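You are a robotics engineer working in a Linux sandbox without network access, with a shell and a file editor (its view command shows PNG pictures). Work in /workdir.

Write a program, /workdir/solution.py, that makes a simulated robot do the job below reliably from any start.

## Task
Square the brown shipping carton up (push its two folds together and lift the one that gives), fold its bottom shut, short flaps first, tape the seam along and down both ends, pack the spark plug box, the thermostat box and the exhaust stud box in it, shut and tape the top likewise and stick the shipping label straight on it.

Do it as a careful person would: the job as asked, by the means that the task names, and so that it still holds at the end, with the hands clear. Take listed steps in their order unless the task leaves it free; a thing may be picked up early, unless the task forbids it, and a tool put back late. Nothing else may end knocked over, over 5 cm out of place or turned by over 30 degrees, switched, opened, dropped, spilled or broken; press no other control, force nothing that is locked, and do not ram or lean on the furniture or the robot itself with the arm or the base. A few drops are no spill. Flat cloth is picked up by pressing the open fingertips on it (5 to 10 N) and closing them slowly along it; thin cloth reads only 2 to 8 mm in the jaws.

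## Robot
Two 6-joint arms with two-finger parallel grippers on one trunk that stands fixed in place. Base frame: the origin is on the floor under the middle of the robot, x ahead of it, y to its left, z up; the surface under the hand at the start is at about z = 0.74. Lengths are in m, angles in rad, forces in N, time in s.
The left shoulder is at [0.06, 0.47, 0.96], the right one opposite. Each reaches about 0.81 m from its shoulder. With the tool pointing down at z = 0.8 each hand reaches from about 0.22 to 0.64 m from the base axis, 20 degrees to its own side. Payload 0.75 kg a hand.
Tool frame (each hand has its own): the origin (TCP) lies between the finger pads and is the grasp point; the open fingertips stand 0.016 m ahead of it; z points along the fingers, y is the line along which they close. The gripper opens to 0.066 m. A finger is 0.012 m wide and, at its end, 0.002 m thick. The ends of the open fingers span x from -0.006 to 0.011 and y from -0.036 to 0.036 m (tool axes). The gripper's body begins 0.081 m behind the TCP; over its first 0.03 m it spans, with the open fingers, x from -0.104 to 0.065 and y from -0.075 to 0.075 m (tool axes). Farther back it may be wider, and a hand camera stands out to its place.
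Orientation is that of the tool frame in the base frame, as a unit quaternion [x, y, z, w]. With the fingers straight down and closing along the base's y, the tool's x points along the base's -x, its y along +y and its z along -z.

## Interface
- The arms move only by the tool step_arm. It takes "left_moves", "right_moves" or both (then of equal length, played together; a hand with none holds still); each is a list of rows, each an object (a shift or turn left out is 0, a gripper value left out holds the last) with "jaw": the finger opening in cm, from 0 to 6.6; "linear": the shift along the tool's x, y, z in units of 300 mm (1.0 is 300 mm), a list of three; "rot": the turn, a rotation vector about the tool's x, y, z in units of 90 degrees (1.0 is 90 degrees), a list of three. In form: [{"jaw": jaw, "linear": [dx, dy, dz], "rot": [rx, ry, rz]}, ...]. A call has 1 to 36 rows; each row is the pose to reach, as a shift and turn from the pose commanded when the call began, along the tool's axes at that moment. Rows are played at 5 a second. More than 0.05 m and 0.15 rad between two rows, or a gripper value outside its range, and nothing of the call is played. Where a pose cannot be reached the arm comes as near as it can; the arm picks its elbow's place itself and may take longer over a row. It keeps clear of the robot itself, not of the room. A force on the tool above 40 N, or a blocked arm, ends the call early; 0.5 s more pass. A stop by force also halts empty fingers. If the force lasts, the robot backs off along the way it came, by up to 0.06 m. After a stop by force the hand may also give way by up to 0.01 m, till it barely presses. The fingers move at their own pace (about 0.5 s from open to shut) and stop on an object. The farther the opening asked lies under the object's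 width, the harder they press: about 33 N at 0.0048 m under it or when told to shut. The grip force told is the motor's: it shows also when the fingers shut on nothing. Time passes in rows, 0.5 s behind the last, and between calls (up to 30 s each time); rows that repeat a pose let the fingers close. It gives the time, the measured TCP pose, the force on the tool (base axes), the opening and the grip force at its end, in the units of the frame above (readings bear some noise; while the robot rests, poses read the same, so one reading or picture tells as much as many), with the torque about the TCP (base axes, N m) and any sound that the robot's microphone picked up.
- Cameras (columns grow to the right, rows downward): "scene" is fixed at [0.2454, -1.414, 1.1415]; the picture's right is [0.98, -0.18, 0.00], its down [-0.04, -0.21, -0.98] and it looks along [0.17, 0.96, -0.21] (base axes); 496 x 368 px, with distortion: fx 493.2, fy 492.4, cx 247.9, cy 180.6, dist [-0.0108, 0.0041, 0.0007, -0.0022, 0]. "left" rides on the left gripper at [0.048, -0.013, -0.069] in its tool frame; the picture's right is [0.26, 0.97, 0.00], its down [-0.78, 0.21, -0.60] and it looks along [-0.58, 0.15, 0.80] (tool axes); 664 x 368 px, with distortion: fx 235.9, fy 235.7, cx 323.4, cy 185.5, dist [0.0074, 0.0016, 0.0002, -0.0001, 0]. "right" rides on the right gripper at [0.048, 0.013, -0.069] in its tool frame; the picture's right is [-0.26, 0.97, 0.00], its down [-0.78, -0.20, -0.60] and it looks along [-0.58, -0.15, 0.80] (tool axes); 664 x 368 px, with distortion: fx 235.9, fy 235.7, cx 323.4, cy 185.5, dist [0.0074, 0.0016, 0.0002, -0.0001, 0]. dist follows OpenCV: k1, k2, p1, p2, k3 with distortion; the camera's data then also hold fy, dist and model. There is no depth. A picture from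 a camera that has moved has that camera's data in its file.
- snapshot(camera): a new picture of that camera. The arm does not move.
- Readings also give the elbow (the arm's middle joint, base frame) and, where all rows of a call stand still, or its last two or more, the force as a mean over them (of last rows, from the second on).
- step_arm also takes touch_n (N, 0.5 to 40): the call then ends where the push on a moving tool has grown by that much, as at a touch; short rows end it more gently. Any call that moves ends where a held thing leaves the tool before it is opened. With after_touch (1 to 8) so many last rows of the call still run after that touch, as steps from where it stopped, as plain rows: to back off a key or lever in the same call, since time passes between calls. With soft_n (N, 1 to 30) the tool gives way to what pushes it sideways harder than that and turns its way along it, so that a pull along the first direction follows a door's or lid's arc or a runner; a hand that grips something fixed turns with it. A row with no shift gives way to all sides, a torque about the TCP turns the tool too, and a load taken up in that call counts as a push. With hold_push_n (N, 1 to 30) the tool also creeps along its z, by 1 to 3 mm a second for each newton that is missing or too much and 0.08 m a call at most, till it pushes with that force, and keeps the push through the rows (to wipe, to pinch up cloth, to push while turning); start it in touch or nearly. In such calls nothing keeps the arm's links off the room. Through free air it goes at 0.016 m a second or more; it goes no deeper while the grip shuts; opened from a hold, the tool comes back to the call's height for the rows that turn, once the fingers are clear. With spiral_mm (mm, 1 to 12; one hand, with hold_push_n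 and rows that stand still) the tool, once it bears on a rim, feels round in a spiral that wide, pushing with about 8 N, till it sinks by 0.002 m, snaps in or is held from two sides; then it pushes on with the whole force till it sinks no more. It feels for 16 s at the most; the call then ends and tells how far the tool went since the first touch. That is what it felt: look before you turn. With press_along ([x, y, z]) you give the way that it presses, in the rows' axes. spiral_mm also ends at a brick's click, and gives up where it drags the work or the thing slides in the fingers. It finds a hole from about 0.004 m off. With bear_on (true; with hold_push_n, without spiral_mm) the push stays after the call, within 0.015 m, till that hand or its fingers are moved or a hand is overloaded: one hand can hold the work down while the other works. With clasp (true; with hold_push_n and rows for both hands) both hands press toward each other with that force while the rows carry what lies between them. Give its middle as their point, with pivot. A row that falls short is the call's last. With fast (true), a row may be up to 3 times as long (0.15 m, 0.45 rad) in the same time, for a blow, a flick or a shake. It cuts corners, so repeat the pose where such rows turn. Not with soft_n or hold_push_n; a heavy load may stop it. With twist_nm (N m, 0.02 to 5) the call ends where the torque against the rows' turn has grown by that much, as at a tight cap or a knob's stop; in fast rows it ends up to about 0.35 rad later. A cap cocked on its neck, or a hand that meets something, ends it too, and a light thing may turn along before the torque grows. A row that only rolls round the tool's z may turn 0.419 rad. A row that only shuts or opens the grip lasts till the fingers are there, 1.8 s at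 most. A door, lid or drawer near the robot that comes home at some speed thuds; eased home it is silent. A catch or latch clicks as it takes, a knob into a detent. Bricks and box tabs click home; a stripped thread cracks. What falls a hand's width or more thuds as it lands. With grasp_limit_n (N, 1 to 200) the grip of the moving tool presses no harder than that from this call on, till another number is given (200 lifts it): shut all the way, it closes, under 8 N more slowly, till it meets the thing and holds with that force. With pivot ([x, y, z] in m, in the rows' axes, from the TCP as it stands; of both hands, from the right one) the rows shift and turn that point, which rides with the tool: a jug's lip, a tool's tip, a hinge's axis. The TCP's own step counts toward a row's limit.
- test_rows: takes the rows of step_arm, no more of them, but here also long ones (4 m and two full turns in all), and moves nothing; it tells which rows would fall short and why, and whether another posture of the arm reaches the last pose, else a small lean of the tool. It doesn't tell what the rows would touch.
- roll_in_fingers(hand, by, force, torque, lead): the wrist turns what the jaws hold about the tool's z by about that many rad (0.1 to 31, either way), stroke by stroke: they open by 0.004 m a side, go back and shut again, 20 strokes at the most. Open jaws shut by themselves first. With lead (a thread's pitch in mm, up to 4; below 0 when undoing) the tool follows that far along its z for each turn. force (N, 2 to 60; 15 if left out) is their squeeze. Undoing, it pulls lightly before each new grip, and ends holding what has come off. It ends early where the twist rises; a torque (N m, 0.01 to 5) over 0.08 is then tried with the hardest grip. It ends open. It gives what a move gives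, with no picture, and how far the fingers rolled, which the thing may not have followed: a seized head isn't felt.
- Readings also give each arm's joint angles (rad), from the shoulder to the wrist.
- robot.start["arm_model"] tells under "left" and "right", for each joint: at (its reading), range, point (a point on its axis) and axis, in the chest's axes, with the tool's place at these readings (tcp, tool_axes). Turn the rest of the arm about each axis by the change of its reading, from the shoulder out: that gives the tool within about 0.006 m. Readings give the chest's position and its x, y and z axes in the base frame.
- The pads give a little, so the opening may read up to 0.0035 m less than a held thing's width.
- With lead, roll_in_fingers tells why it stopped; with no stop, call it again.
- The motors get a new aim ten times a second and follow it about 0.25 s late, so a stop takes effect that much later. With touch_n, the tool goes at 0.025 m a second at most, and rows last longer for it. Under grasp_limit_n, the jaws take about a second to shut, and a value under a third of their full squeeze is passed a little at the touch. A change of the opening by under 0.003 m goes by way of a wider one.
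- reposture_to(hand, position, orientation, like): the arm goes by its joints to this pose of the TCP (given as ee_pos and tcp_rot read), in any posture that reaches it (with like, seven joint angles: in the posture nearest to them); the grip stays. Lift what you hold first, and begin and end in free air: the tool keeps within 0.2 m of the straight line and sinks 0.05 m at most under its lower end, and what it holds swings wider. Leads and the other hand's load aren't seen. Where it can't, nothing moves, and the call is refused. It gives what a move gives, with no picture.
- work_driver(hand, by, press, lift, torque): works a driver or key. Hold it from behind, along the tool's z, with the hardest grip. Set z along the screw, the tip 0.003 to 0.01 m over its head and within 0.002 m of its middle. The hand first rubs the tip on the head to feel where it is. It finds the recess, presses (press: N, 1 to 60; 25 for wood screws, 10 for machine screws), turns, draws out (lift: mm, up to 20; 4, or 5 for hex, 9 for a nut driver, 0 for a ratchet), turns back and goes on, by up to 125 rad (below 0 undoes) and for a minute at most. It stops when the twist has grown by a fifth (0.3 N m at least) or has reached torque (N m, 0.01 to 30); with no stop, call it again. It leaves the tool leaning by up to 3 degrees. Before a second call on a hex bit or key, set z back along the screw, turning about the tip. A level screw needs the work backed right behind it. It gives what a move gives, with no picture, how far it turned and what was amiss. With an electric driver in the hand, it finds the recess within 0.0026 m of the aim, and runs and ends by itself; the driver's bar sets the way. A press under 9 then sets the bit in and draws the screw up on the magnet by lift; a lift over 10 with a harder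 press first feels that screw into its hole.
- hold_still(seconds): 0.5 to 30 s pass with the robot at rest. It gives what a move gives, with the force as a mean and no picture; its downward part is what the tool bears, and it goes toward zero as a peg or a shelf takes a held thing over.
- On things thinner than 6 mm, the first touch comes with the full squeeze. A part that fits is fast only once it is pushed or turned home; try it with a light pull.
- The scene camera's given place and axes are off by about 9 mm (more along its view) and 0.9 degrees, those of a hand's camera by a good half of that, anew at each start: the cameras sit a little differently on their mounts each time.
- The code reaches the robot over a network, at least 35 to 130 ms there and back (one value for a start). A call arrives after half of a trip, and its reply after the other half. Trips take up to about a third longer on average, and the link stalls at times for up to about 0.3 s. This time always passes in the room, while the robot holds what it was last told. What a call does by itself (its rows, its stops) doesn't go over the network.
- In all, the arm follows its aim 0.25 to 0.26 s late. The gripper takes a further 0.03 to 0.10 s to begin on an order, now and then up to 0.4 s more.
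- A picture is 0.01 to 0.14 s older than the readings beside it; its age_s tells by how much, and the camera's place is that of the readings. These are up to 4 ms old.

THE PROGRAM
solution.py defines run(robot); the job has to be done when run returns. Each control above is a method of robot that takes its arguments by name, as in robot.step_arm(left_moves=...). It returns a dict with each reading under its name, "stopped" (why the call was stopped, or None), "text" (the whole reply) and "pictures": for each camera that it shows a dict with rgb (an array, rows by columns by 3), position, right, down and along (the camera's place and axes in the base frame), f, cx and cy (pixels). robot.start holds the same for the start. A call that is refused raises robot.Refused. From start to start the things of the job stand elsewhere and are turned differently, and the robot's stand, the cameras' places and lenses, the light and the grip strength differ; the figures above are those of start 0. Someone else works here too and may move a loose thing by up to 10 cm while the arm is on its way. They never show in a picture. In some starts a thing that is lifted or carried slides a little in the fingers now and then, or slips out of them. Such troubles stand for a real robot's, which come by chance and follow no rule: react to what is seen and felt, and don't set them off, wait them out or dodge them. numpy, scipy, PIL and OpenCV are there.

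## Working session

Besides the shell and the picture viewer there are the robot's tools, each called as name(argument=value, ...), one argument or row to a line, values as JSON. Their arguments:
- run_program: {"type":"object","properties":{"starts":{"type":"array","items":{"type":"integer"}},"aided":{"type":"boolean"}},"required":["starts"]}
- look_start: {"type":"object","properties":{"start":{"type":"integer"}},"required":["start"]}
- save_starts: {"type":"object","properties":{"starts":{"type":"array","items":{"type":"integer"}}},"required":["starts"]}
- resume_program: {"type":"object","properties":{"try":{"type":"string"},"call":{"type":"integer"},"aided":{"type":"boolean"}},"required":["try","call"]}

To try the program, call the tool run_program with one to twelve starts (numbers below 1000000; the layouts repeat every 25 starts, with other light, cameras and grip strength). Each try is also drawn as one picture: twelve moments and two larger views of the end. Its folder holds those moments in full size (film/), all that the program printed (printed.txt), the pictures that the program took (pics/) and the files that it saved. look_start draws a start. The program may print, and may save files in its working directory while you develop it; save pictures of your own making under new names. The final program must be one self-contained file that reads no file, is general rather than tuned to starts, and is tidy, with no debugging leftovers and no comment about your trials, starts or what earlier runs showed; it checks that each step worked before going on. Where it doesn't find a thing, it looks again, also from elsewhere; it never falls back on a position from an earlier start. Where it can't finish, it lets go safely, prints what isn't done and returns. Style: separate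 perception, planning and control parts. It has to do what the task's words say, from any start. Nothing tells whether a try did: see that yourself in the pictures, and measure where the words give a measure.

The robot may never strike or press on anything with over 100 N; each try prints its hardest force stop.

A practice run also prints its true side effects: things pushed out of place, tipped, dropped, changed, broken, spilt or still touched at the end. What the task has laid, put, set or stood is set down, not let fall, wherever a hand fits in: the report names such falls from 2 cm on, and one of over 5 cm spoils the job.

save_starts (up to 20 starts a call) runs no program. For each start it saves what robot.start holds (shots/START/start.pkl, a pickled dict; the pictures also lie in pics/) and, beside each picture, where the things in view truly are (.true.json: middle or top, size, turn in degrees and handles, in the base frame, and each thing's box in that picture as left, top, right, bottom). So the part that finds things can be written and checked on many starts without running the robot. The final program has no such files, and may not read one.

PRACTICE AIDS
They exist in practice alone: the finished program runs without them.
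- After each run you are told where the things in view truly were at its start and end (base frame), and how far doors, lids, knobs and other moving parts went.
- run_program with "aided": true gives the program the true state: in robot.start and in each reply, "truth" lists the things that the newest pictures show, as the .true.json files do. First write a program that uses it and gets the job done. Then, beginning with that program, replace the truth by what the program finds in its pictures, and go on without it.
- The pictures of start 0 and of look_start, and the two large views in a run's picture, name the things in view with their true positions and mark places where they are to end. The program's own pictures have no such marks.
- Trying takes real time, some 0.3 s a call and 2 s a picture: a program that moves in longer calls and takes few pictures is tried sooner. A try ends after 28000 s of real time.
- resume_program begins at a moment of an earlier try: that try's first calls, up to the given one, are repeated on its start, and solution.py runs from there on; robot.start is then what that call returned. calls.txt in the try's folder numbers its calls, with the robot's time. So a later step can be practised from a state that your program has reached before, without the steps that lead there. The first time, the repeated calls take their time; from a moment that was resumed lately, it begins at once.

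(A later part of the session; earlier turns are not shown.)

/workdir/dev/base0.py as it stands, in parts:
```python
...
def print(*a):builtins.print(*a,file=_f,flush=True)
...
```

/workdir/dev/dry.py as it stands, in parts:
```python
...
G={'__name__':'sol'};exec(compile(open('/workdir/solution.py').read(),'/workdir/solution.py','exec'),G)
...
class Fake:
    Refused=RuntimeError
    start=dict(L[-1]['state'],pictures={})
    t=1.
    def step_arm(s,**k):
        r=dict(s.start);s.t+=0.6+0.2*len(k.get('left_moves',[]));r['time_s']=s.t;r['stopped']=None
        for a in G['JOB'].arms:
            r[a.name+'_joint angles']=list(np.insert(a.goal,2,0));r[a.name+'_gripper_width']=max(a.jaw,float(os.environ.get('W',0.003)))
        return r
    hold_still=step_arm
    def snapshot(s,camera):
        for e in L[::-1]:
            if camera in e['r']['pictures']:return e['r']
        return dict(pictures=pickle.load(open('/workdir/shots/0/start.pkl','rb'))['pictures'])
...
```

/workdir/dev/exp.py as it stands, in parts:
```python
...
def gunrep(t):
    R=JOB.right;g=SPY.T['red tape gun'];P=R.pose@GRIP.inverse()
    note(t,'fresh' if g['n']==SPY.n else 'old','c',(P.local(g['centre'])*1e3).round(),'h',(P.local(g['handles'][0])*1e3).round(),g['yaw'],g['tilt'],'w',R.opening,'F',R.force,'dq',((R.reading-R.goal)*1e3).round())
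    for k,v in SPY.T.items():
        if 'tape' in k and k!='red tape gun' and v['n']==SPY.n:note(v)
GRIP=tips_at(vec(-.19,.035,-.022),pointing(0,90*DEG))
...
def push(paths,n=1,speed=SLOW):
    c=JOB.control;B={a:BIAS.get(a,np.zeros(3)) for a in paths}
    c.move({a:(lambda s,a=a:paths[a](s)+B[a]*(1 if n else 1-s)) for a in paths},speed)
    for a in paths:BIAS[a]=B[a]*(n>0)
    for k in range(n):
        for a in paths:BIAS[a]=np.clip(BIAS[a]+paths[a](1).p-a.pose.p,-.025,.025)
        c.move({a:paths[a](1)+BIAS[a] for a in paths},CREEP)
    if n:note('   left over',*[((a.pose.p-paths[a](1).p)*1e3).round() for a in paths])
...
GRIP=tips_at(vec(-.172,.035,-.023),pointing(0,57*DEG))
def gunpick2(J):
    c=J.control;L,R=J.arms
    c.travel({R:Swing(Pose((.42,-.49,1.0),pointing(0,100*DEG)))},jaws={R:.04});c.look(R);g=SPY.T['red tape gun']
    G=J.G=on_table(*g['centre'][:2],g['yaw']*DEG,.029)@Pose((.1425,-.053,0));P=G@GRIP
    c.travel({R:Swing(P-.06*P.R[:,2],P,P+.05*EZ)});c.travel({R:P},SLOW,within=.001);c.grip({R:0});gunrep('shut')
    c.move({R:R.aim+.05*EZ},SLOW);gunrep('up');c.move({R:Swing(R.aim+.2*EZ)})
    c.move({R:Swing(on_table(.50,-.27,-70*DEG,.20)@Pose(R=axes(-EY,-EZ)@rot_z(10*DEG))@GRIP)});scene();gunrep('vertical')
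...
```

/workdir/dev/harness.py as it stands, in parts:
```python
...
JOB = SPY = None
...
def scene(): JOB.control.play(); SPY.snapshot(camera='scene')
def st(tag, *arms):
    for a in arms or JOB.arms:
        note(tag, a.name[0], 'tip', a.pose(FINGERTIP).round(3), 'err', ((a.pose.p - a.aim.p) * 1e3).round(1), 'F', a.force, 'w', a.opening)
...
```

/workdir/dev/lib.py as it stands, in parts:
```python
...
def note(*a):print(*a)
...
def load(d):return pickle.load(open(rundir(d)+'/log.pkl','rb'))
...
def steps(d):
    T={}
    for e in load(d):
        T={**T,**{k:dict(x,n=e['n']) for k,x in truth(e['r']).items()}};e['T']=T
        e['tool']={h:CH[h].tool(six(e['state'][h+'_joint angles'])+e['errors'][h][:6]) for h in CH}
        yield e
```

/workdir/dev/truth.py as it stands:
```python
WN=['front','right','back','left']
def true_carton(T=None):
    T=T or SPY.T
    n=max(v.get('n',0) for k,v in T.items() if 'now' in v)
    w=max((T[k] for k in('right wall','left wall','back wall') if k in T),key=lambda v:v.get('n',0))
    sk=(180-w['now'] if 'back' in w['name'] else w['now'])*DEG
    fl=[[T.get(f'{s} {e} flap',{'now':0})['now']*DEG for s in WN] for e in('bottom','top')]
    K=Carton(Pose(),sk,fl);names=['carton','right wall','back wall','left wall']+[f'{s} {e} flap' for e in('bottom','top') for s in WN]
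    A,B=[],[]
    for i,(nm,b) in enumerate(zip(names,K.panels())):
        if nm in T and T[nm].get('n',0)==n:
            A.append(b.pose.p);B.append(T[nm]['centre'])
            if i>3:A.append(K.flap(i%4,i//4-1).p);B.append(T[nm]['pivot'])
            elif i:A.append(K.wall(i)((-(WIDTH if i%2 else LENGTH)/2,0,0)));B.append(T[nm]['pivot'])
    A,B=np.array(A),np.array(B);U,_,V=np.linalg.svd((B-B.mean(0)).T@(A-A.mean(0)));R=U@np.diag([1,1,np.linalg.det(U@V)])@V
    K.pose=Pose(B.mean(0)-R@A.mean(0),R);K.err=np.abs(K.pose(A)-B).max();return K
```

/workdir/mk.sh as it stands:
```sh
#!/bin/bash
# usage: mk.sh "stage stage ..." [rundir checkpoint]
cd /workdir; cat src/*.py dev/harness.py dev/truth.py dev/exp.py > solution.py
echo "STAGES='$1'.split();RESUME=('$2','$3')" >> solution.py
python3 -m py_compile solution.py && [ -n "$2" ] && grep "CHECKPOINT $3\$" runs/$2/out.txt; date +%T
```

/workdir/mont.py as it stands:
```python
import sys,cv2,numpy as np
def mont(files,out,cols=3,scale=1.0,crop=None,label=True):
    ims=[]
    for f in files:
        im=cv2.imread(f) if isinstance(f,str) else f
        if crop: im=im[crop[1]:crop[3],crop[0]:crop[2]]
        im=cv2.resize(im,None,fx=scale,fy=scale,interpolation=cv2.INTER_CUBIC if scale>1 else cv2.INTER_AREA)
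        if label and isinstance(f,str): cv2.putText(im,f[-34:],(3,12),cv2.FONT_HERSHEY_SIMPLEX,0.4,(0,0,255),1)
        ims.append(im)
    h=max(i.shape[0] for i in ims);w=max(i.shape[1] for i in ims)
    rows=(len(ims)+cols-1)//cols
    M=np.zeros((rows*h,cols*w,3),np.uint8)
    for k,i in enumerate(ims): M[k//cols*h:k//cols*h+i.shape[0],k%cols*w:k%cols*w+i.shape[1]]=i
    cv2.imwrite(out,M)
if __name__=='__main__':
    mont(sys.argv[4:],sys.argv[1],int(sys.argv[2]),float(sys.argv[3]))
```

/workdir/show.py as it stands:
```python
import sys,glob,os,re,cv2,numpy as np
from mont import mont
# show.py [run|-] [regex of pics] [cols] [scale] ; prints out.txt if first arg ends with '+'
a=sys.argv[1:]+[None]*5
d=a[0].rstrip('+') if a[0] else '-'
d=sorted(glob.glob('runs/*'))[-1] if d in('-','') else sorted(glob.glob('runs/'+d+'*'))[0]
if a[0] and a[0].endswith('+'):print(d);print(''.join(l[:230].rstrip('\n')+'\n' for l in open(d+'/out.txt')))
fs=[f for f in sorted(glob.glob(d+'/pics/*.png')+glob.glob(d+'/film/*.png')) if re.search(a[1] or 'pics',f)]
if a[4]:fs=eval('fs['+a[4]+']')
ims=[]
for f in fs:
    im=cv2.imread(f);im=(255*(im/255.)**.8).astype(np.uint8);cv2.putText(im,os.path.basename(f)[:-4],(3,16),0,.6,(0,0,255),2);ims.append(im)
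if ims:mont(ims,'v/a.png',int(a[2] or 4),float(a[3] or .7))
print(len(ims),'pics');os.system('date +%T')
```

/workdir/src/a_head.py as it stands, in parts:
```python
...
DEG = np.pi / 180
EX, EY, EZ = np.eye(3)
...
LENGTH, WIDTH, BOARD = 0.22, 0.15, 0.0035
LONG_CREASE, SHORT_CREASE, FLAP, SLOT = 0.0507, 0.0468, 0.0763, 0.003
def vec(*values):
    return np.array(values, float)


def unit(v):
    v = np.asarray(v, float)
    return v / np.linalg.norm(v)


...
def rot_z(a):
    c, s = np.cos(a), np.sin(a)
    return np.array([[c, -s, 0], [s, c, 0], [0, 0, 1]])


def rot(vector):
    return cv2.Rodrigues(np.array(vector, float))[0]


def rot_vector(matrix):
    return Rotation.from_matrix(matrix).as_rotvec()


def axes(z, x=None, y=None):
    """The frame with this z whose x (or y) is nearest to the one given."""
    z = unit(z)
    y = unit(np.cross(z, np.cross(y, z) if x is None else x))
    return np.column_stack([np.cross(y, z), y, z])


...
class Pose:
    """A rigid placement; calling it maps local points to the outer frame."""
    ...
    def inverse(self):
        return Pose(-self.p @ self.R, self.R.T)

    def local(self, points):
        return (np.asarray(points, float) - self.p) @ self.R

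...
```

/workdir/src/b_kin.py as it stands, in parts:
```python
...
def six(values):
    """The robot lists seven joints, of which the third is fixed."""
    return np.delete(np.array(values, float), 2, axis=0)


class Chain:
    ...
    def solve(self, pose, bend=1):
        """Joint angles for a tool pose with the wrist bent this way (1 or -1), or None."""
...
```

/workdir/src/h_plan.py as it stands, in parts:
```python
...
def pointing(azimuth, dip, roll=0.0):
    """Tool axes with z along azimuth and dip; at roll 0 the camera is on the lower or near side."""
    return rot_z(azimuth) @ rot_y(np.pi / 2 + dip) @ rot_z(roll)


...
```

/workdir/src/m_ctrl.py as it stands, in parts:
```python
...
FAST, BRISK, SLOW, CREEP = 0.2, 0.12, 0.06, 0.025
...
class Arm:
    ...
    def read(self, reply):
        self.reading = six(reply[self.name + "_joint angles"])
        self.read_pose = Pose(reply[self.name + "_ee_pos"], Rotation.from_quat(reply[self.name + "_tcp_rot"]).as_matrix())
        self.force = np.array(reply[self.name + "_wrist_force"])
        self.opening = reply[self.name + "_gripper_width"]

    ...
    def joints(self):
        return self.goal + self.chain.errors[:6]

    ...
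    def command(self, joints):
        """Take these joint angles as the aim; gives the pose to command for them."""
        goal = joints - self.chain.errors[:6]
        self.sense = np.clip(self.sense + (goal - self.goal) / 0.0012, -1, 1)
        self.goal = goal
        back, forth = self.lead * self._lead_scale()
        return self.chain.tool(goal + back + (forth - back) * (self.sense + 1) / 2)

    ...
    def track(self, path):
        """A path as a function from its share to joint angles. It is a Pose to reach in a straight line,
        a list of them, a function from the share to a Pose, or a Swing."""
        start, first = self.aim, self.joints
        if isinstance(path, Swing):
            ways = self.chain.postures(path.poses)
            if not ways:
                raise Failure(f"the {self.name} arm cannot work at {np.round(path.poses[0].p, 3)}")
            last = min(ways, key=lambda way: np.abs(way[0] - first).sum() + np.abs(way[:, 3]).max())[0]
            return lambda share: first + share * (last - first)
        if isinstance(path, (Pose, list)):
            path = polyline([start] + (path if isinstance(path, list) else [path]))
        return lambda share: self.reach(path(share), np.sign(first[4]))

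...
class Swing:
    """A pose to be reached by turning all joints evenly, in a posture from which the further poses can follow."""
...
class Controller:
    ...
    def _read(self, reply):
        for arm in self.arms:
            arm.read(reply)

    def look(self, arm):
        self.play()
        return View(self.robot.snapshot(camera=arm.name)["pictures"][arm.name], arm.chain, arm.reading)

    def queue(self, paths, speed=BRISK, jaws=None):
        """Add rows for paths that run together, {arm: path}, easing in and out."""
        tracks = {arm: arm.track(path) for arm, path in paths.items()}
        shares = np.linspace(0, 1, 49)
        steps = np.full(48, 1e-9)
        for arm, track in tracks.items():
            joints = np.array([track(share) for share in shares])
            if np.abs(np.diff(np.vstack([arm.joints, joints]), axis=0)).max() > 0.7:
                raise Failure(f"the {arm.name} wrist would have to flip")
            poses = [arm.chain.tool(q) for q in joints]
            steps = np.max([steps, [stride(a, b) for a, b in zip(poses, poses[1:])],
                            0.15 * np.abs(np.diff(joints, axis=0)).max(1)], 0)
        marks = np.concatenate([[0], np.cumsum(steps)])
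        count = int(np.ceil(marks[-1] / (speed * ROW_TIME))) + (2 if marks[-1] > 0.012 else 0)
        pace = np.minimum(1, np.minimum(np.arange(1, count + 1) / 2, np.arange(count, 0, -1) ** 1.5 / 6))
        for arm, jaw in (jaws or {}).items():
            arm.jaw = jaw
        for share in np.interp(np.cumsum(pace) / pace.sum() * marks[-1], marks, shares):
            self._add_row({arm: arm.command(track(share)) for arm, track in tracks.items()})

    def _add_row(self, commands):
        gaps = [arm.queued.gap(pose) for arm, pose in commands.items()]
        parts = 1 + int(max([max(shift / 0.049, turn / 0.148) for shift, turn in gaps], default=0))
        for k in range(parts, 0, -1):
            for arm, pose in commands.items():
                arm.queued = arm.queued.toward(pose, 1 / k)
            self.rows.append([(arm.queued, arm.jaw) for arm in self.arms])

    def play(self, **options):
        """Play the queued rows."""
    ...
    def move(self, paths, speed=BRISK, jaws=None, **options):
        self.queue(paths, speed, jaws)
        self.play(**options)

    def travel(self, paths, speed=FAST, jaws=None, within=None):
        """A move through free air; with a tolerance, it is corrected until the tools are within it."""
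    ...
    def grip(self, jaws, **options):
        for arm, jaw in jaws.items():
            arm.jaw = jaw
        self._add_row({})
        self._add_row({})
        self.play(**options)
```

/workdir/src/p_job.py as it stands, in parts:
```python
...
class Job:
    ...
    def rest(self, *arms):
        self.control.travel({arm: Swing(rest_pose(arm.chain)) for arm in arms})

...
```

View /workdir/v/a.png

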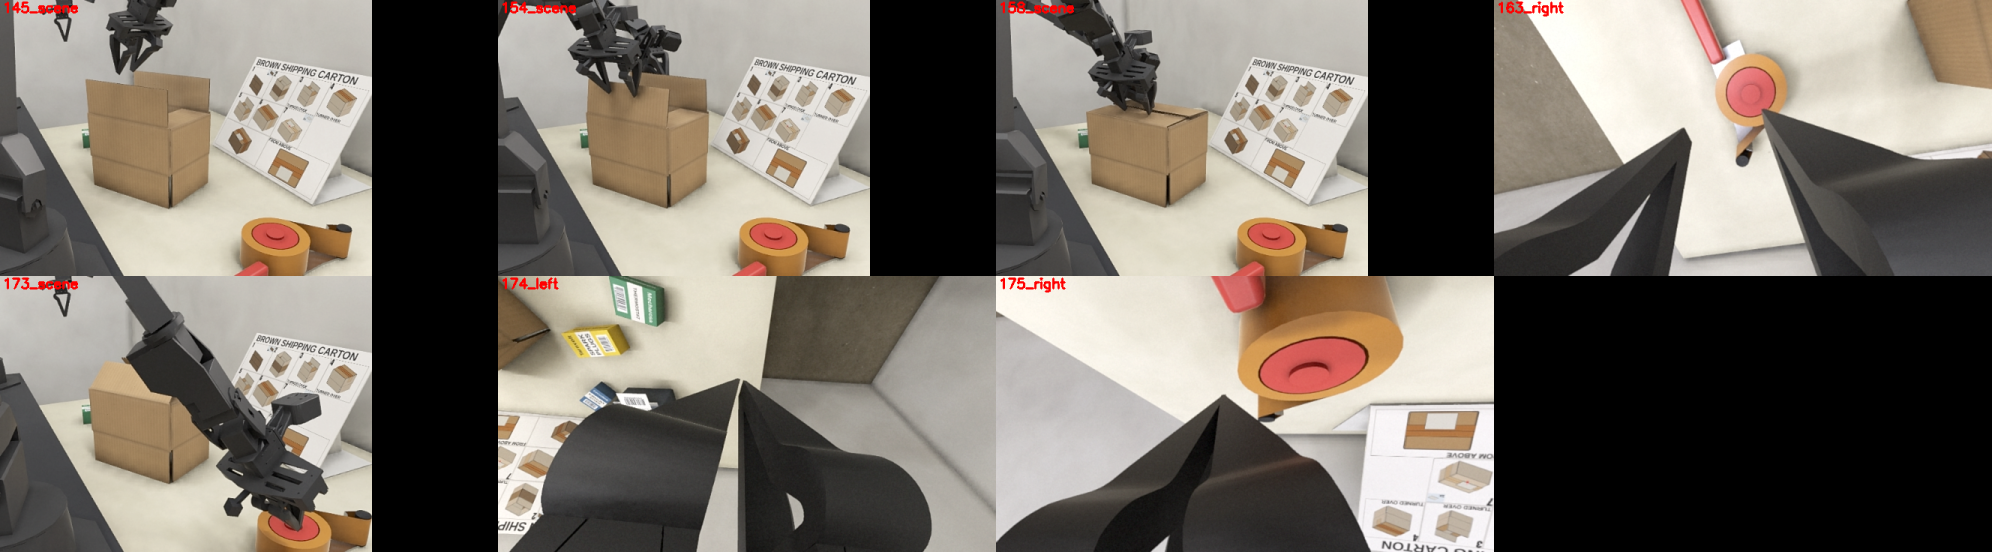

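```bash
cd /workdir && cat > /tmp/a.py <<'E'
exec(open('/workdir/dev/lib.py').read())
for e in steps('029'):
    if 134<=e['n']<=136:
        print(e['n'],np.degrees(six(e['state']['right_joint angles'])).round(),np.degrees(e['aim']['right']).round(),e['state']['right_ee_pos'],e['state']['right_gripper_width'],len(e['args']['right_moves']))
        if e['n']==136:print(e['r']['text'][:1500]);print([np.round(r['linear'],3) for r in e['args']['right_moves']])
print(np.degrees(e['errors']['right'][:6]))
E
python3 /tmp/a.py; tail -8 runs/029_start14/calls.txt | cut -c1-200
```

```text
134 [-16.  19. 149. -35. -23.   7.] [-16.  19. 150. -37. -24.  12.] [0.3724, -0.514, 0.7605] 0.0218 2
135 [-17.   7. 150. -64. -14.  38.] [-16.   6. 150. -67. -15.  44.] [0.3682, -0.5167, 0.8032] 0.0218 9
136 [-17.  -0. 146. -58.  -1.  32.] [-16. -26. 131.  19.  46. -36.] [0.3884, -0.5665, 0.8496] 0.0 14
time_s: 228.4
left_ee_pos: [0.3225, 0.4273, 1.0565]
left_tcp_rot: [0.084, 0.995, -0.041, 0.035]
left_wrist_force: [5.4, -0.4, 0.2]
left_torque: [-0.09, -0.13, 0.0]
left_gripper_width: 0.0016
left_grasp_force: 0.0
left_joint angles: [0.101, -0.356, 0.0, 1.95, 0.082, 1.477, -0.073]
left_elbow: [0.0121, 0.4748, 1.262]
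right_ee_pos: [0.3884, -0.5665, 0.8496]
right_tcp_rot: [-0.069, 0.951, -0.099, 0.286]
right_wrist_force: [-0.1, -2.5, -2.4]
right_torque: [0.19, -0.28, 0.11]
right_gripper_width: 0.0
right_grasp_force: 25.9
right_joint angles: [-0.298, -0.005, 0.0, 2.546, -1.005, -0.026, 0.567]
right_elbow: [0.1149, -0.4871, 1.2599]
right hand out of reach, approached as far as the arm can: row 4 (row 4: the arm can't take that pose from this posture; short by 0.007 m and 0.017 rad)
left joints allow a turn about the tool's z of: [2.967, -3.142]
right joints allow a turn about the tool's z of: [3.665, -5.585]
chest position: [0.0, 0.0001, 0.96]
chest axes: [[1.0, 0.0, 0.0], [0.0, 1.0, 0.0], [0.0, 0.0, 1.0]]
[array([-0.017, -0.03 , -0.01 ]), array([-0.048, -0.088, -0.036]), array([-0.077, -0.146, -0.072]), array([-0.104, -0.198, -0.117]), array([-0.129, -0.238, -0.174]), array([-0.152, -0.257, -0.234]), array([-0.175, -0.25 , -0.292]), array([-0.204, -0.219, -0.35 ]), array([-0.241, -0.171, -0.406]), array([-0.279, -0.117, -0.457]), array([-0.316, -0.064, -0.504]), array([-0.347, -0.02 , -0.544]), array([-0.364,  0.003, -0.566]), array([-0.369,  0.011, -0.573])]
[ 0.3045 -0.1378  0.2128 -1.5909 -0.5534  5.0063]
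132 222.8 s step_arm
133 223.5 s step_arm
134 224.7 s step_arm
135 227.1 s step_arm
136 228.4 s step_arm
137 228.5 s snapshot
138 228.6 s snapshot
139 228.7 s snapshot
```

```bash
cd /workdir && python3 - <<'E'
s=open('src/m_ctrl.py').read()
s=s.replace("""        shares = np.linspace(0, 1, 49)
        steps""","""        for arm, track in tracks.items():
            if track(1)[4] * arm.joints[4] < 0:
                self._reposture(arm, track(1))
                tracks[arm] = arm.track(arm.joints)
        shares = np.linspace(0, 1, 49)
        steps""")
s=s.replace("""    def _add_row(self""",'''    def _reposture(self, arm, joints):
        """Rows cannot take the wrist through its straight position; this call can."""
        self.play()
        pose = arm.sent = arm.queued = arm.command(joints)
        self._read(self.robot.reposture_to(hand=arm.name, position=pose.p.tolist(), like=np.insert(arm.goal, 2, 0).tolist(),
                                           orientation=Rotation.from_matrix(pose.R).as_quat().tolist()))

    def _add_row(self''')
s=s.replace("""            last = min(ways, key=lambda way: np.abs(way[0] - first).sum() + np.abs(way[:, 3]).max())[0]
            return lambda share: first + share * (last - first)
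""","""            path = min(ways, key=lambda way: way[0, 4] * first[4] < 0)[0]
        if isinstance(path, np.ndarray):
            return lambda share: first + share * (path - first)
""")
open('src/m_ctrl.py','w').write(s)
s=open('dev/exp.py').read()
s=s.replace("c.travel({R:Swing(P-.06*P.R[:,2],P,P+.05*EZ)})","c.travel({R:R.chain.solve(Pose(P.p+vec(-.01,0,.09),pointing(G.yaw,40*DEG)),-1)});st('repostured',R);c.travel({R:P-.05*P.R[:,2]})")
s=s.replace("c.move({R:Swing(R.aim+.2*EZ)})","c.move({R:vec(-10,-15,140,30,-22,20)*DEG});gunrep('via');scene()")
open('dev/exp.py','w').write(s)
s=open('dev/dry.py').read()
s=s.replace("hold_still=step_arm","hold_still=reposture_to=step_arm");open('dev/dry.py','w').write(s)
E
./mk.sh "short2 shift1 long2 gunpick2 tape1" 029_start14 long2; Q=1 python3 dev/dry.py | cut -c1-200 | tail -22
```

```text
[126 213s] CHECKPOINT long2
23:13:21
ne 880, in play
    raise Blocked(trouble)
sol.Blocked: row 4 (row 4: the arm can't take that pose from this posture; short by 0.007 m and 0.017 rad)

Traceback (most recent call last):
  File "/workdir/solution.py", line 998, in run
    (getattr(JOB, name) if hasattr(JOB, name) else lambda: globals()[name](JOB))()
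  File "/workdir/solution.py", line 998, in <lambda>
    (getattr(JOB, name) if hasattr(JOB, name) else lambda: globals()[name](JOB))()
  File "/workdir/solution.py", line 1213, in gunpick2
    c.travel({R:Swing(Pose((.42,-.49,1.0),pointing(0,100*DEG)))},jaws={R:.04});c.look(R);g=SPY.T['red tape gun']
  File "/workdir/solution.py", line 888, in travel
    self.move(paths, speed, jaws)
  File "/workdir/solution.py", line 884, in move
    self.play(**options)
  File "/workdir/solution.py", line 880, in play
    raise Blocked(trouble)
sol.Blocked: row 4 (row 4: the arm can't take that pose from this posture; short by 0.007 m and 0.017 rad)

127 [  8 -20 110   0  84  -3] [-3  8 92 -1 90 -3]
```

resume_program(
  try="029_start14",
  call=126,
  aided=true,
)

```text
start 14: the program ran to its end; ended at 273 s after 43 calls; force stops 0; side effects: pc carton back bottom is still touched; pc carton front bottom is still touched; pc gun is still touched; picture: runs/030_start14/film.png
truly, at the start (base frame, m): brown shipping carton middle [0.38, -0.102, 0.742], turned -72.0 degrees; spark plug box middle [0.412, 0.134, 0.76], turned -172.0 degrees; brown shipping carton inside top [0.338, -0.117, 0.818], turned -72.0 degrees; thermostat box middle [0.337, 0.244, 0.76], turned -13.0 degrees; exhaust stud box middle [0.561, 0.061, 0.755], turned 36.0 degrees; shipping label middle [0.55, 0.197, 0.815], turned -88.0 degrees; brown shipping carton left wall middle [0.369, -0.069, 0.748], turned to 2.0 degrees (shut 90.0, open 0.0); brown shipping carton left bottom flap middle [0.288, -0.096, 0.748], turned to 0.0 degrees (shut 90.0, open 0.0); brown shipping carton front bottom flap middle [0.296, -0.131, 0.742], turned to 0.0 degrees (shut 90.0, open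 0.0); brown shipping carton left top flap middle [0.449, -0.042, 0.748], turned to 0.0 degrees (shut 90.0, open 0.0); brown shipping carton front top flap middle [0.464, -0.074, 0.742], turned to 0.0 degrees (shut 90.0, open 0.0); brown shipping carton back wall middle [0.427, -0.245, 0.751], turned to 178.0 degrees (shut 90.0, open 0.0); brown shipping carton back bottom flap middle [0.343, -0.273, 0.751], turned to 0.0 degrees (shut 90.0, open 0.0); brown shipping carton back top flap middle [0.512, -0.216, 0.751], turned to 0.0 degrees (shut 90.0, open 0.0); brown shipping carton right wall middle [0.439, -0.278, 0.744], turned to 2.0 degrees (shut 90.0, open 0.0); brown shipping carton right bottom flap middle [0.358, -0.305, 0.744], turned to -0.0 degrees (shut 90.0, open 0.0)
truly, at the end (base frame, m): brown shipping carton middle [0.275, -0.065, 0.866], turned -59.0 degrees; exhaust stud box middle [0.561, 0.061, 0.755], turned 36.0 degrees; brown shipping carton front bottom flap middle [0.306, -0.046, 0.927], turned to 75.6 degrees (shut 90.0, open 0.0); brown shipping carton back bottom flap middle [0.374, -0.004, 0.927], turned to 75.4 degrees (shut 90.0, open 0.0); red tape gun middle [0.4, -0.112, 1.074], turned -56.0 degrees; brown shipping carton right bottom flap middle [0.379, -0.088, 0.914], turned to 89.2 degrees (shut 90.0, open 0.0); brown shipping carton left bottom flap middle [0.302, 0.038, 0.914], turned to 88.8 degrees (shut 90.0, open 0.0); brown shipping carton right wall middle [0.399, -0.12, 0.866], turned to 89.9 degrees (shut 90.0, open 0.0); brown shipping carton front top flap middle [0.275, -0.065, 0.778], turned to 0.9 degrees (shut 90.0, open 0.0); brown shipping carton right top flap middle [0.399, -0.12, 0.782], turned to -0.0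 degrees (shut 90.0, open 0.0); label feeder middle [0.583, 0.198, 0.777], turned -88.0 degrees; leaflet middle [0.745, -0.161, 0.873], turned -92.0 degrees
truly, parts that move: brown shipping carton left wall turns from 90 (shut) to 0 (open) degrees: 2 at the start, 2 to 87.4 on the way, 87.4 at the end; brown shipping carton left bottom flap turns from 90 (shut) to 0 (open) degrees: 0 at the start, 0 to 92 on the way, 88.8 at the end; brown shipping carton front bottom flap turns from 90 (shut) to 0 (open) degrees: 0 at the start, -1.4 to 90.3 on the way, 75.6 at the end; brown shipping carton left top flap turns from 90 (shut) to 0 (open) degrees: 0 at the start, 0 to 0 on the way, 0 at the end; brown shipping carton front top flap turns from 90 (shut) to 0 (open) degrees: 0 at the start, -1.9 to 1 on the way, 0.9 at the end; brown shipping carton back wall turns from 90 (shut) to 0 (open) degrees: 178 at the start, 92.6 to 178 on the way, 92.6 at the end; brown shipping carton back bottom flap turns from 90 (shut) to 0 (open) degrees: 0 at the start, -1.4 to 86.5 on the way, 75.4 at the end; brown shipping carton back top flap turns from 90 (shut) to 0 (open) degrees: 0 at the start, 0 to 5.4 on the way, 1.1 at the end
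ck gunpick2 142
ck tape1 169
```

```bash
cd /workdir && python3 show.py + pics 4 .75 1:
```

```text
23:17:09
runs/030_start14
[130 219s] repostured r tip [0.37 -0.505 0.833] err [-1.5 2.6 -5.4] F [10.8 -2.7 -8.8] w 0.0402
[136 226s] shut fresh c [-137 56 1] h [-230 41 1] 9.0 0 w 0.0218 F [5.2 -0.3 -3.7] dq [-3 2 1 -9 -2 3]
[137 229s] up fresh c [-136 56 -1] h [-230 39 3] 10.0 4 w 0.0218 F [0.8 -1.3 -12.1] dq [1 17 2 -25 7 17]
[138 233s] via fresh c [-138 53 -2] h [-231 36 3] -60.0 50 w 0.0218 F [2.4 2.4 -15.2] dq [-2 16 10 -12 7 17]
[141 240s] vertical fresh c [-134 48 -1] h [-227 31 3] -68.0 90 w 0.0218 F [-13.3 -7.4 -10.8] dq [4 16 9 6 -10 10]
[141 240s] cpu 0.1
[142 241s] CHECKPOINT gunpick2
[146 249s] held [0.386 -0.099 0.866] rv [-0 -0 -61] skew 87 [[78, 89, 78, 90], [1, 0, 1, 0]] l [3 -3 19] [3 -4 14] r [1 3 -12] [-7 -3 -7]
[146 249s]      roller [199.2 13.3 8.3] []
[151 254s] near [0.386 -0.099 0.866] rv [-0 -0 -61] skew 87 [[80, 89, 79, 90], [1, 0, 1, 0]] l [3 -3 19] [0 -0 12] r [-0 -0 -0] [4 0 -10]
[151 254s]      roller [145.7 -0.6 -50.4] []
[153 254s]  fresh c [-133 49 -1] h [-227 31 3] -49.0 92 w 0.0218 F [4.1 0.2 -9.8] dq [-0 -1 2 -1 0 -3]
[154 256s] (0.126, -0.05, 10) [0.386 -0.099 0.866] rv [-0 -0 -61] skew 87 [[80, 89, 80, 90], [1, 0, 1, 0]] l [2 -3 17] [0 0 12] r [0 -2 -3] [-10 -12 -6]
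[154 256s]      roller [128.7 -1.7 -53.4] []
[155 256s] (0.121, -0.05, 10) [0.386 -0.099 0.866] rv [-0 -0 -61] skew 87 [[80, 89, 80, 90], [1, 0, 1, 0]] l [2 -3 17] [-0 0 12] r [2 -3 -4] [-10 -11 -8]
[155 256s]      roller [126 -1.4 -53.7] []
[156 258s] (0.121, -0.03, 10) [0.386 -0.099 0.866] rv [-0 -0 -61] skew 87 [[81, 90, 80, 90], [1, 0, 1, 0]] l [1 -3 17] [-0 1 12] r [1 -3 -2] [4 -1 -15]
[156 258s]      roller [126.3 -1.6 -31.8] []
[157 260s] (0.121, -0.007, 10) [0.386 -0.099 0.866] rv [-0 -0 -61] skew 87 [[81, 90, 81, 90], [1, 0, 1, 0]] l [1 -3 17] [-0 0 12] r [1 -4 -1] [4 -1 -14]
[157 260s]      roller [126.6 -1.8 -7.7] []
[160 262s] (0.116, 0.003, 10) [0.386 -0.099 0.866] rv [-0 -0 -61] skew 87 [[81, 90, 81, 90], [1, 0, 1, 0]] l [1 -3 17] [-1 1 11] r [2 -5 -2] [4 -2 -14]
[160 262s]      roller [125.7 -2.6 0.8] []
[161 263s] (0.105, 0.007, 10) [0.386 -0.099 0.866] rv [-0 -0 -61] skew 87 [[81, 90, 81, 90], [1, 0, 1, 0]] l [1 -3 17] [0 1 12] r [4 -8 -4] [-8 -15 -9]
[161 263s]      roller [122.3 -2.6 3.6] []
[162 265s] !! heard rip
[162 265s] (0.08, 0.007, 10) [0.386 -0.097 0.866] rv [-0 -0 -61] skew 89 [[81, 89, 81, 89], [1, 0, 1, 0]] l [1 -3 17] [-0 1 12] r [6 -10 3] [-5 -16 -6]
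[162 265s]      roller [103.9 0.5 10.2] []
[163 267s] (0.05, 0.007, 10) [0.379 -0.088 0.866] rv [-0 0 -61] skew 91 [[82, 89, 82, 89], [1, 0, 1, 0]] l [1 -3 17] [0 1 10] r [7 -10 2] [-4 -17 -6]
[163 267s]      roller [76.1 1.3 9 ] []
[166 271s] slide [0.34 -0.025 0.866] rv [-0 0 -58] skew 90 [[76, 89, 75, 89], [1, 0, 1, 0]] l [0 -4 20] [8 -12 7] r [8 -7 1] [-4 -17 -5]
[166 271s]      roller [-0.3 3.4 8.8] []
[168 271s]  fresh c [-135 55 -1] h [-225 24 3] -56.0 91 w 0.0234 F [-3.8 -16.6 -5.1] dq [-20 -3 3 -6 5 -63]
[168 271s] cpu 0.3
[169 273s] CHECKPOINT tape1

11 pics
```

View /workdir/v/a.png

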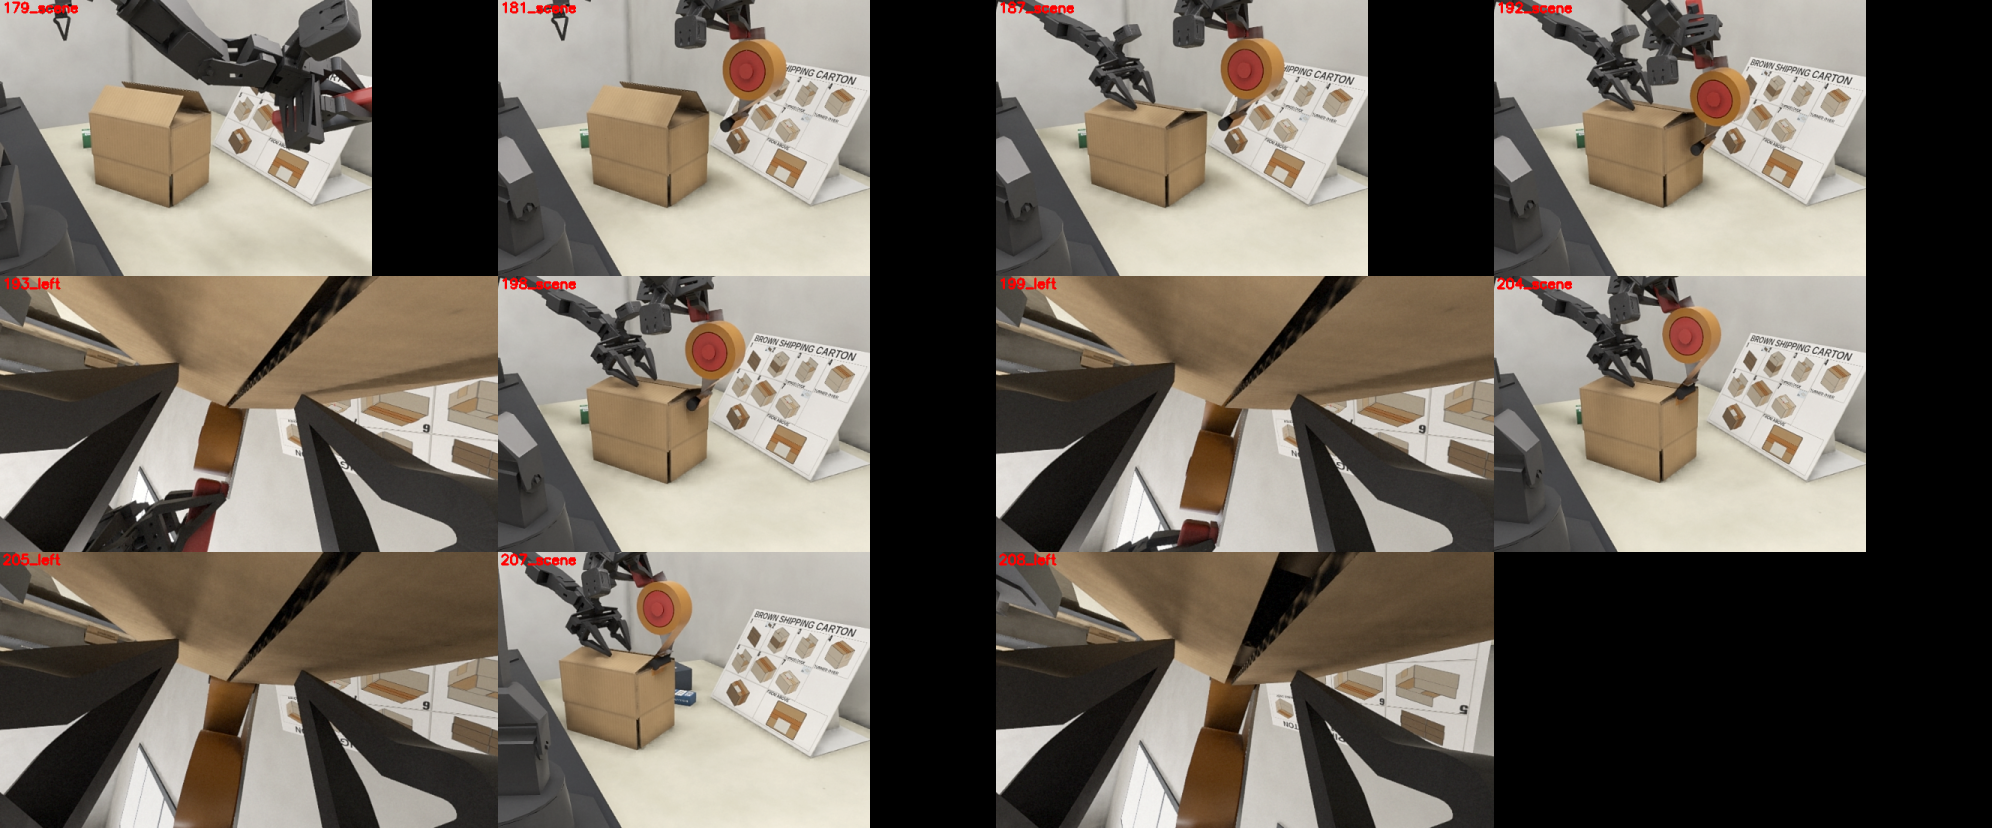

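```bash
cd /workdir && cat > zoom.py <<'E'
import sys,glob,cv2,numpy as np
from mont import mont
# zoom.py run scale cols name:x,y,w,h ...
d=sorted(glob.glob('runs/'+(sys.argv[1] if sys.argv[1]!='-' else '')+'*'))[-1];ims=[];box=None
for a in sys.argv[4:]:
    n,_,b=a.partition(':');box=eval(b) if b else box;x,y,w,h=box
    im=cv2.imread(glob.glob(f'{d}/pics/{n}*.png')[0])[y:y+h,x:x+w];im=(255*(im/255.)**.75).astype(np.uint8)
    im=cv2.resize(im,None,fx=float(sys.argv[2]),fy=float(sys.argv[2]),interpolation=cv2.INTER_CUBIC);cv2.putText(im,n,(3,16),0,.6,(0,0,255),2);ims.append(im)
mont(ims,'v/a.png',int(sys.argv[3]),1)
E
python3 zoom.py 030 4 4 192:210,90,130,140 198 204 207:160,80,130,140; grep -n -i "heard\|rip" -r runs/030_start14/*.txt | head; python3 - <<'E'
import pickle
L=pickle.load(open('/workdir/runs/030_start14/log.pkl','rb'))
print([l for e in L for l in e['r']['text'].split('\n') if 'heard' in l])
print([t for t in L[-2]['r']['truth'] if 'tape' in t['name']])
E
```

```text
runs/030_start14/out.txt:25:[162 265s] !! heard rip
['heard: rip']
[{'name': 'red tape gun', 'centre': [0.4, -0.112, 1.074], 'size': [0.307, 0.125, 0.058], 'yaw': -56.0, 'tilt': 91, 'foot_top_z': [0.908, 1.24], 'handles': [[0.37, -0.067, 1.152]]}]
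```

View /workdir/v/a.png

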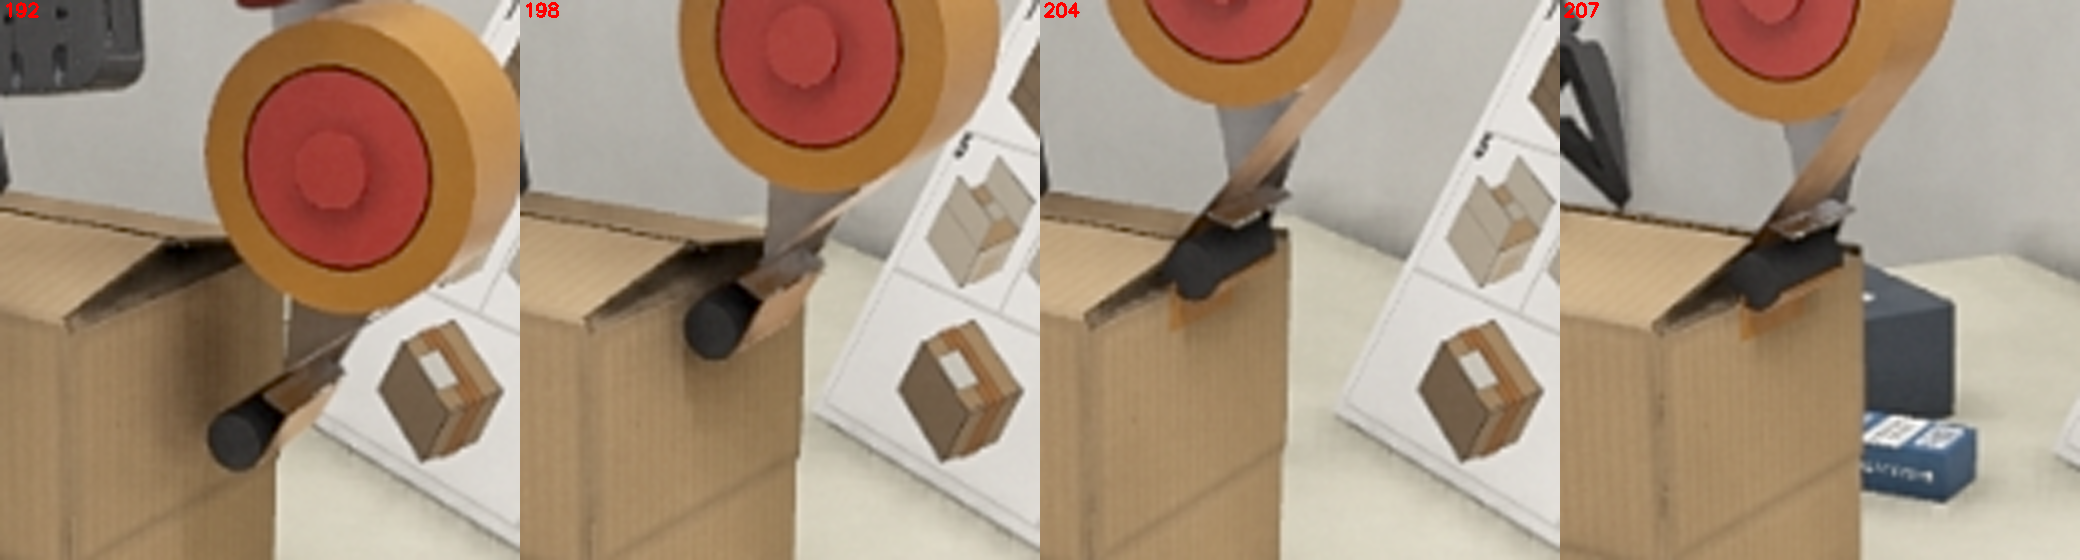

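```bash
cd /workdir && cat >> dev/exp.py <<'E'
def true_gun():
    R=JOB.right;g=SPY.T['red tape gun'];P=R.pose@JOB.grip.inverse()
    c,h=np.array(g['centre']),np.array(g['handles'][0]);a=P.R@unit((.0934,.017,0));b=unit(c-h)
    RR=rot(np.cross(a,b))@P.R;return Pose((c+h)/2-RR@vec(-.1425-.0467,.053-.0085,0),RR)
def gunat(x,z,lean):return JOB.S@Pose((x,0,z),axes(-EY,-EZ)@rot_z(lean*DEG))@JOB.grip
def trep(t):
    J=JOB;L,R=J.arms;K=true_carton();G=true_gun();S=Pose(K.pose.p+(LONG_CREASE+BOARD)*EZ,K.pose.R);u=G.R[:,0]@S.R
    note(t,'K',(J.S.local(S.p)*1e3).round(),(rot_vector(J.S.R.T@S.R)/DEG).round(),K.flaps[0].__truediv__(DEG).round(),'roller est',(S.local((R.pose@J.grip.inverse()).p)*1e3).round(),'true',(S.local(G.p)*1e3).round(),'lean',(np.arcsin(u[:2])/DEG).round(),'Fr',(R.force@S.R).round(),'dq',((R.reading-R.goal)*1e3).round(),R.opening,'Fl',L.force.round()[2])
def tape2(J):
    c=J.control;L,R=J.arms;K=true_carton() if SPY.t>100 else J.K;az=K.pose.yaw;S=J.S=Pose(K.pose.p+(LONG_CREASE+BOARD)*EZ,rot_z(az));J.grip=GRIP
    def left(x,z):return S@Pose(vec(x,0,z)-pointing(0,42*DEG)@vec(.011,0,.016),pointing(0,42*DEG))
    c.travel({L:Swing(left(-.03,.08))},jaws={L:.066});c.travel({L:left(-.03,.055)},SLOW,within=.002)
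    c.move({L:left(-.03,0)},SLOW);c.grip({L:.04});push({L:lambda s:left(-.03,-.003)},3);trep('held')
    c.travel({R:gunat(.15,-.05,10)},within=.002);scene();trep('near')
    if SPY.t>100:J.grip=true_gun().inverse()@R.pose
    for p in((.126,-.055,10),(.120,-.055,10),(.120,-.045,10),(.115,-.045,10),(.115,-.035,10),(.110,-.035,10),(.110,-.025,10),(.112,0,10),(.11,.012,10),(.10,.008,10),(.08,.004,10),(.04,.004,10)):
        c.move({R:gunat(*p)},CREEP);trep(p)
        if p[:2] in((.11,-.025),(.11,.012),(.04,.004)):scene()
    c.look(L)
def tape3(J):
    c=J.control;L,R=J.arms
    c.move({L:L.aim+.04*EZ},SLOW);trep('left up');c.move({L:L.aim-.16*J.S.R[:,0]});J.rest(L)
    for p in((0,.004,15),(-.05,.004,25),(-.09,.004,35)):c.move({R:gunat(*p)},SLOW);trep(p)
    scene()
def tape4(J):
    c=J.control;L,R=J.arms
    for p in((-.115,.004,44),(-.128,-.005,48),(-.122,-.02,48),(-.12,-.05,48),(-.12,-.05,35),(-.125,-.05,25),(-.16,-.05,25)):
        c.move({R:gunat(*p)},CREEP*1.5);trep(p)
        if p[1]<-.01:scene()
E
sed -i "s/start=dict(L\[-1\]\['state'\],pictures={})/start=dict({k:v for k,v in L[-1]['state'].items() if 'reach' not in k},pictures={})/" dev/dry.py
./mk.sh "gunpick2 tape2 tape3 tape4" 030_start14 gunpick2; python3 dev/dry.py | cut -c1-200 | head -8
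```

```text
[142 241s] CHECKPOINT gunpick2
23:17:46
ck tape2 169
ck tape3 177
ck tape4 190
64s] cpu 0.1
[190 64s] CHECKPOINT tape4
```

resume_program(
  try="030_start14",
  call=142,
  aided=true,
)

```text
start 14: the program ran to its end; ended at 312 s after 54 calls; force stops 0; side effects: pc gun is still touched; picture: runs/031_start14/film.png
truly, at the start (base frame, m): brown shipping carton middle [0.38, -0.102, 0.742], turned -72.0 degrees; spark plug box middle [0.412, 0.134, 0.76], turned -172.0 degrees; brown shipping carton inside top [0.338, -0.117, 0.818], turned -72.0 degrees; thermostat box middle [0.337, 0.244, 0.76], turned -13.0 degrees; exhaust stud box middle [0.561, 0.061, 0.755], turned 36.0 degrees; shipping label middle [0.55, 0.197, 0.815], turned -88.0 degrees; brown shipping carton left wall middle [0.369, -0.069, 0.748], turned to 2.0 degrees (shut 90.0, open 0.0); brown shipping carton left bottom flap middle [0.288, -0.096, 0.748], turned to 0.0 degrees (shut 90.0, open 0.0); brown shipping carton front bottom flap middle [0.296, -0.131, 0.742], turned to 0.0 degrees (shut 90.0, open 0.0); brown shipping carton left top flap middle [0.449, -0.042, 0.748], turned to 0.0 degrees (shut 90.0, open 0.0); brown shipping carton front top flap middle [0.464, -0.074, 0.742], turned to 0.0 degrees (shut 90.0, open 0.0); brown shipping carton back wall middle [0.427, -0.245, 0.751], turned to 178.0 degrees (shut 90.0, open 0.0); brown shipping carton back bottom flap middle [0.343, -0.273, 0.751], turned to 0.0 degrees (shut 90.0, open 0.0); brown shipping carton back top flap middle [0.512, -0.216, 0.751], turned to 0.0 degrees (shut 90.0, open 0.0); brown shipping carton right wall middle [0.439, -0.278, 0.744], turned to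 2.0 degrees (shut 90.0, open 0.0); brown shipping carton right bottom flap middle [0.358, -0.305, 0.744], turned to -0.0 degrees (shut 90.0, open 0.0)
truly, at the end (base frame, m): brown shipping carton middle [0.322, -0.142, 0.866], turned -60.0 degrees; spark plug box middle [0.412, 0.134, 0.76], turned -172.0 degrees; brown shipping carton inside top [0.389, -0.104, 0.911], turned -60.0 degrees; thermostat box middle [0.337, 0.244, 0.76], turned -13.0 degrees; red tape gun middle [0.302, 0.053, 1.017], turned -60.0 degrees; brown shipping carton left bottom flap middle [0.353, -0.043, 0.913], turned to 90.0 degrees (shut 90.0, open 0.0); brown shipping carton left wall middle [0.335, -0.009, 0.866], turned to 87.4 degrees (shut 90.0, open 0.0); brown shipping carton front bottom flap middle [0.356, -0.123, 0.917], turned to 90.2 degrees (shut 90.0, open 0.0); brown shipping carton back bottom flap middle [0.426, -0.09, 0.917], turned to 90.1 degrees (shut 90.0, open 0.0); brown shipping carton left top flap middle [0.335, -0.009, 0.782], turned to 0.0 degrees (shut 90.0, open 0.0); brown shipping carton right bottom flap middle [0.429, -0.17, 0.913], turned to 90.0 degrees (shut 90.0, open 0.0); brown shipping carton front top flap middle [0.323, -0.142, 0.778], turned to 0.6 degrees (shut 90.0, open 0.0); brown shipping carton right wall middle [0.446, -0.204, 0.866], turned to 87.4 degrees (shut 90.0, open 0.0); brown shipping carton right top flap middle [0.446, -0.204, 0.782], turned to -0.0 degrees (shut 90.0, open 0.0); label feeder middle [0.583, 0.198, 0.777], turned -88.0 degrees
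truly, parts that move: brown shipping carton left wall turns from 90 (shut) to 0 (open) degrees: 2 at the start, 2 to 87.4 on the way, 87.4 at the end; brown shipping carton left bottom flap turns from 90 (shut) to 0 (open) degrees: 0 at the start, 0 to 90 on the way, 90 at the end; brown shipping carton front bottom flap turns from 90 (shut) to 0 (open) degrees: 0 at the start, 0 to 90.3 on the way, 90.2 at the end; brown shipping carton left top flap turns from 90 (shut) to 0 (open) degrees: 0 at the start, 0 to 0 on the way, 0 at the end; brown shipping carton front top flap turns from 90 (shut) to 0 (open) degrees: 0 at the start, 0 to 0.6 on the way, 0.6 at the end; brown shipping carton back wall turns from 90 (shut) to 0 (open) degrees: 178 at the start, 92.6 to 178 on the way, 92.6 at the end; brown shipping carton back bottom flap turns from 90 (shut) to 0 (open) degrees: 0 at the start, 0 to 90.3 on the way, 90.1 at the end; brown shipping carton back top flap turns from 90 (shut) to 0 (open) degrees: 0 at the start, 0 to 0 on the way, 0 at the end
ck tape2 175
ck tape3 183
ck tape4 196
```

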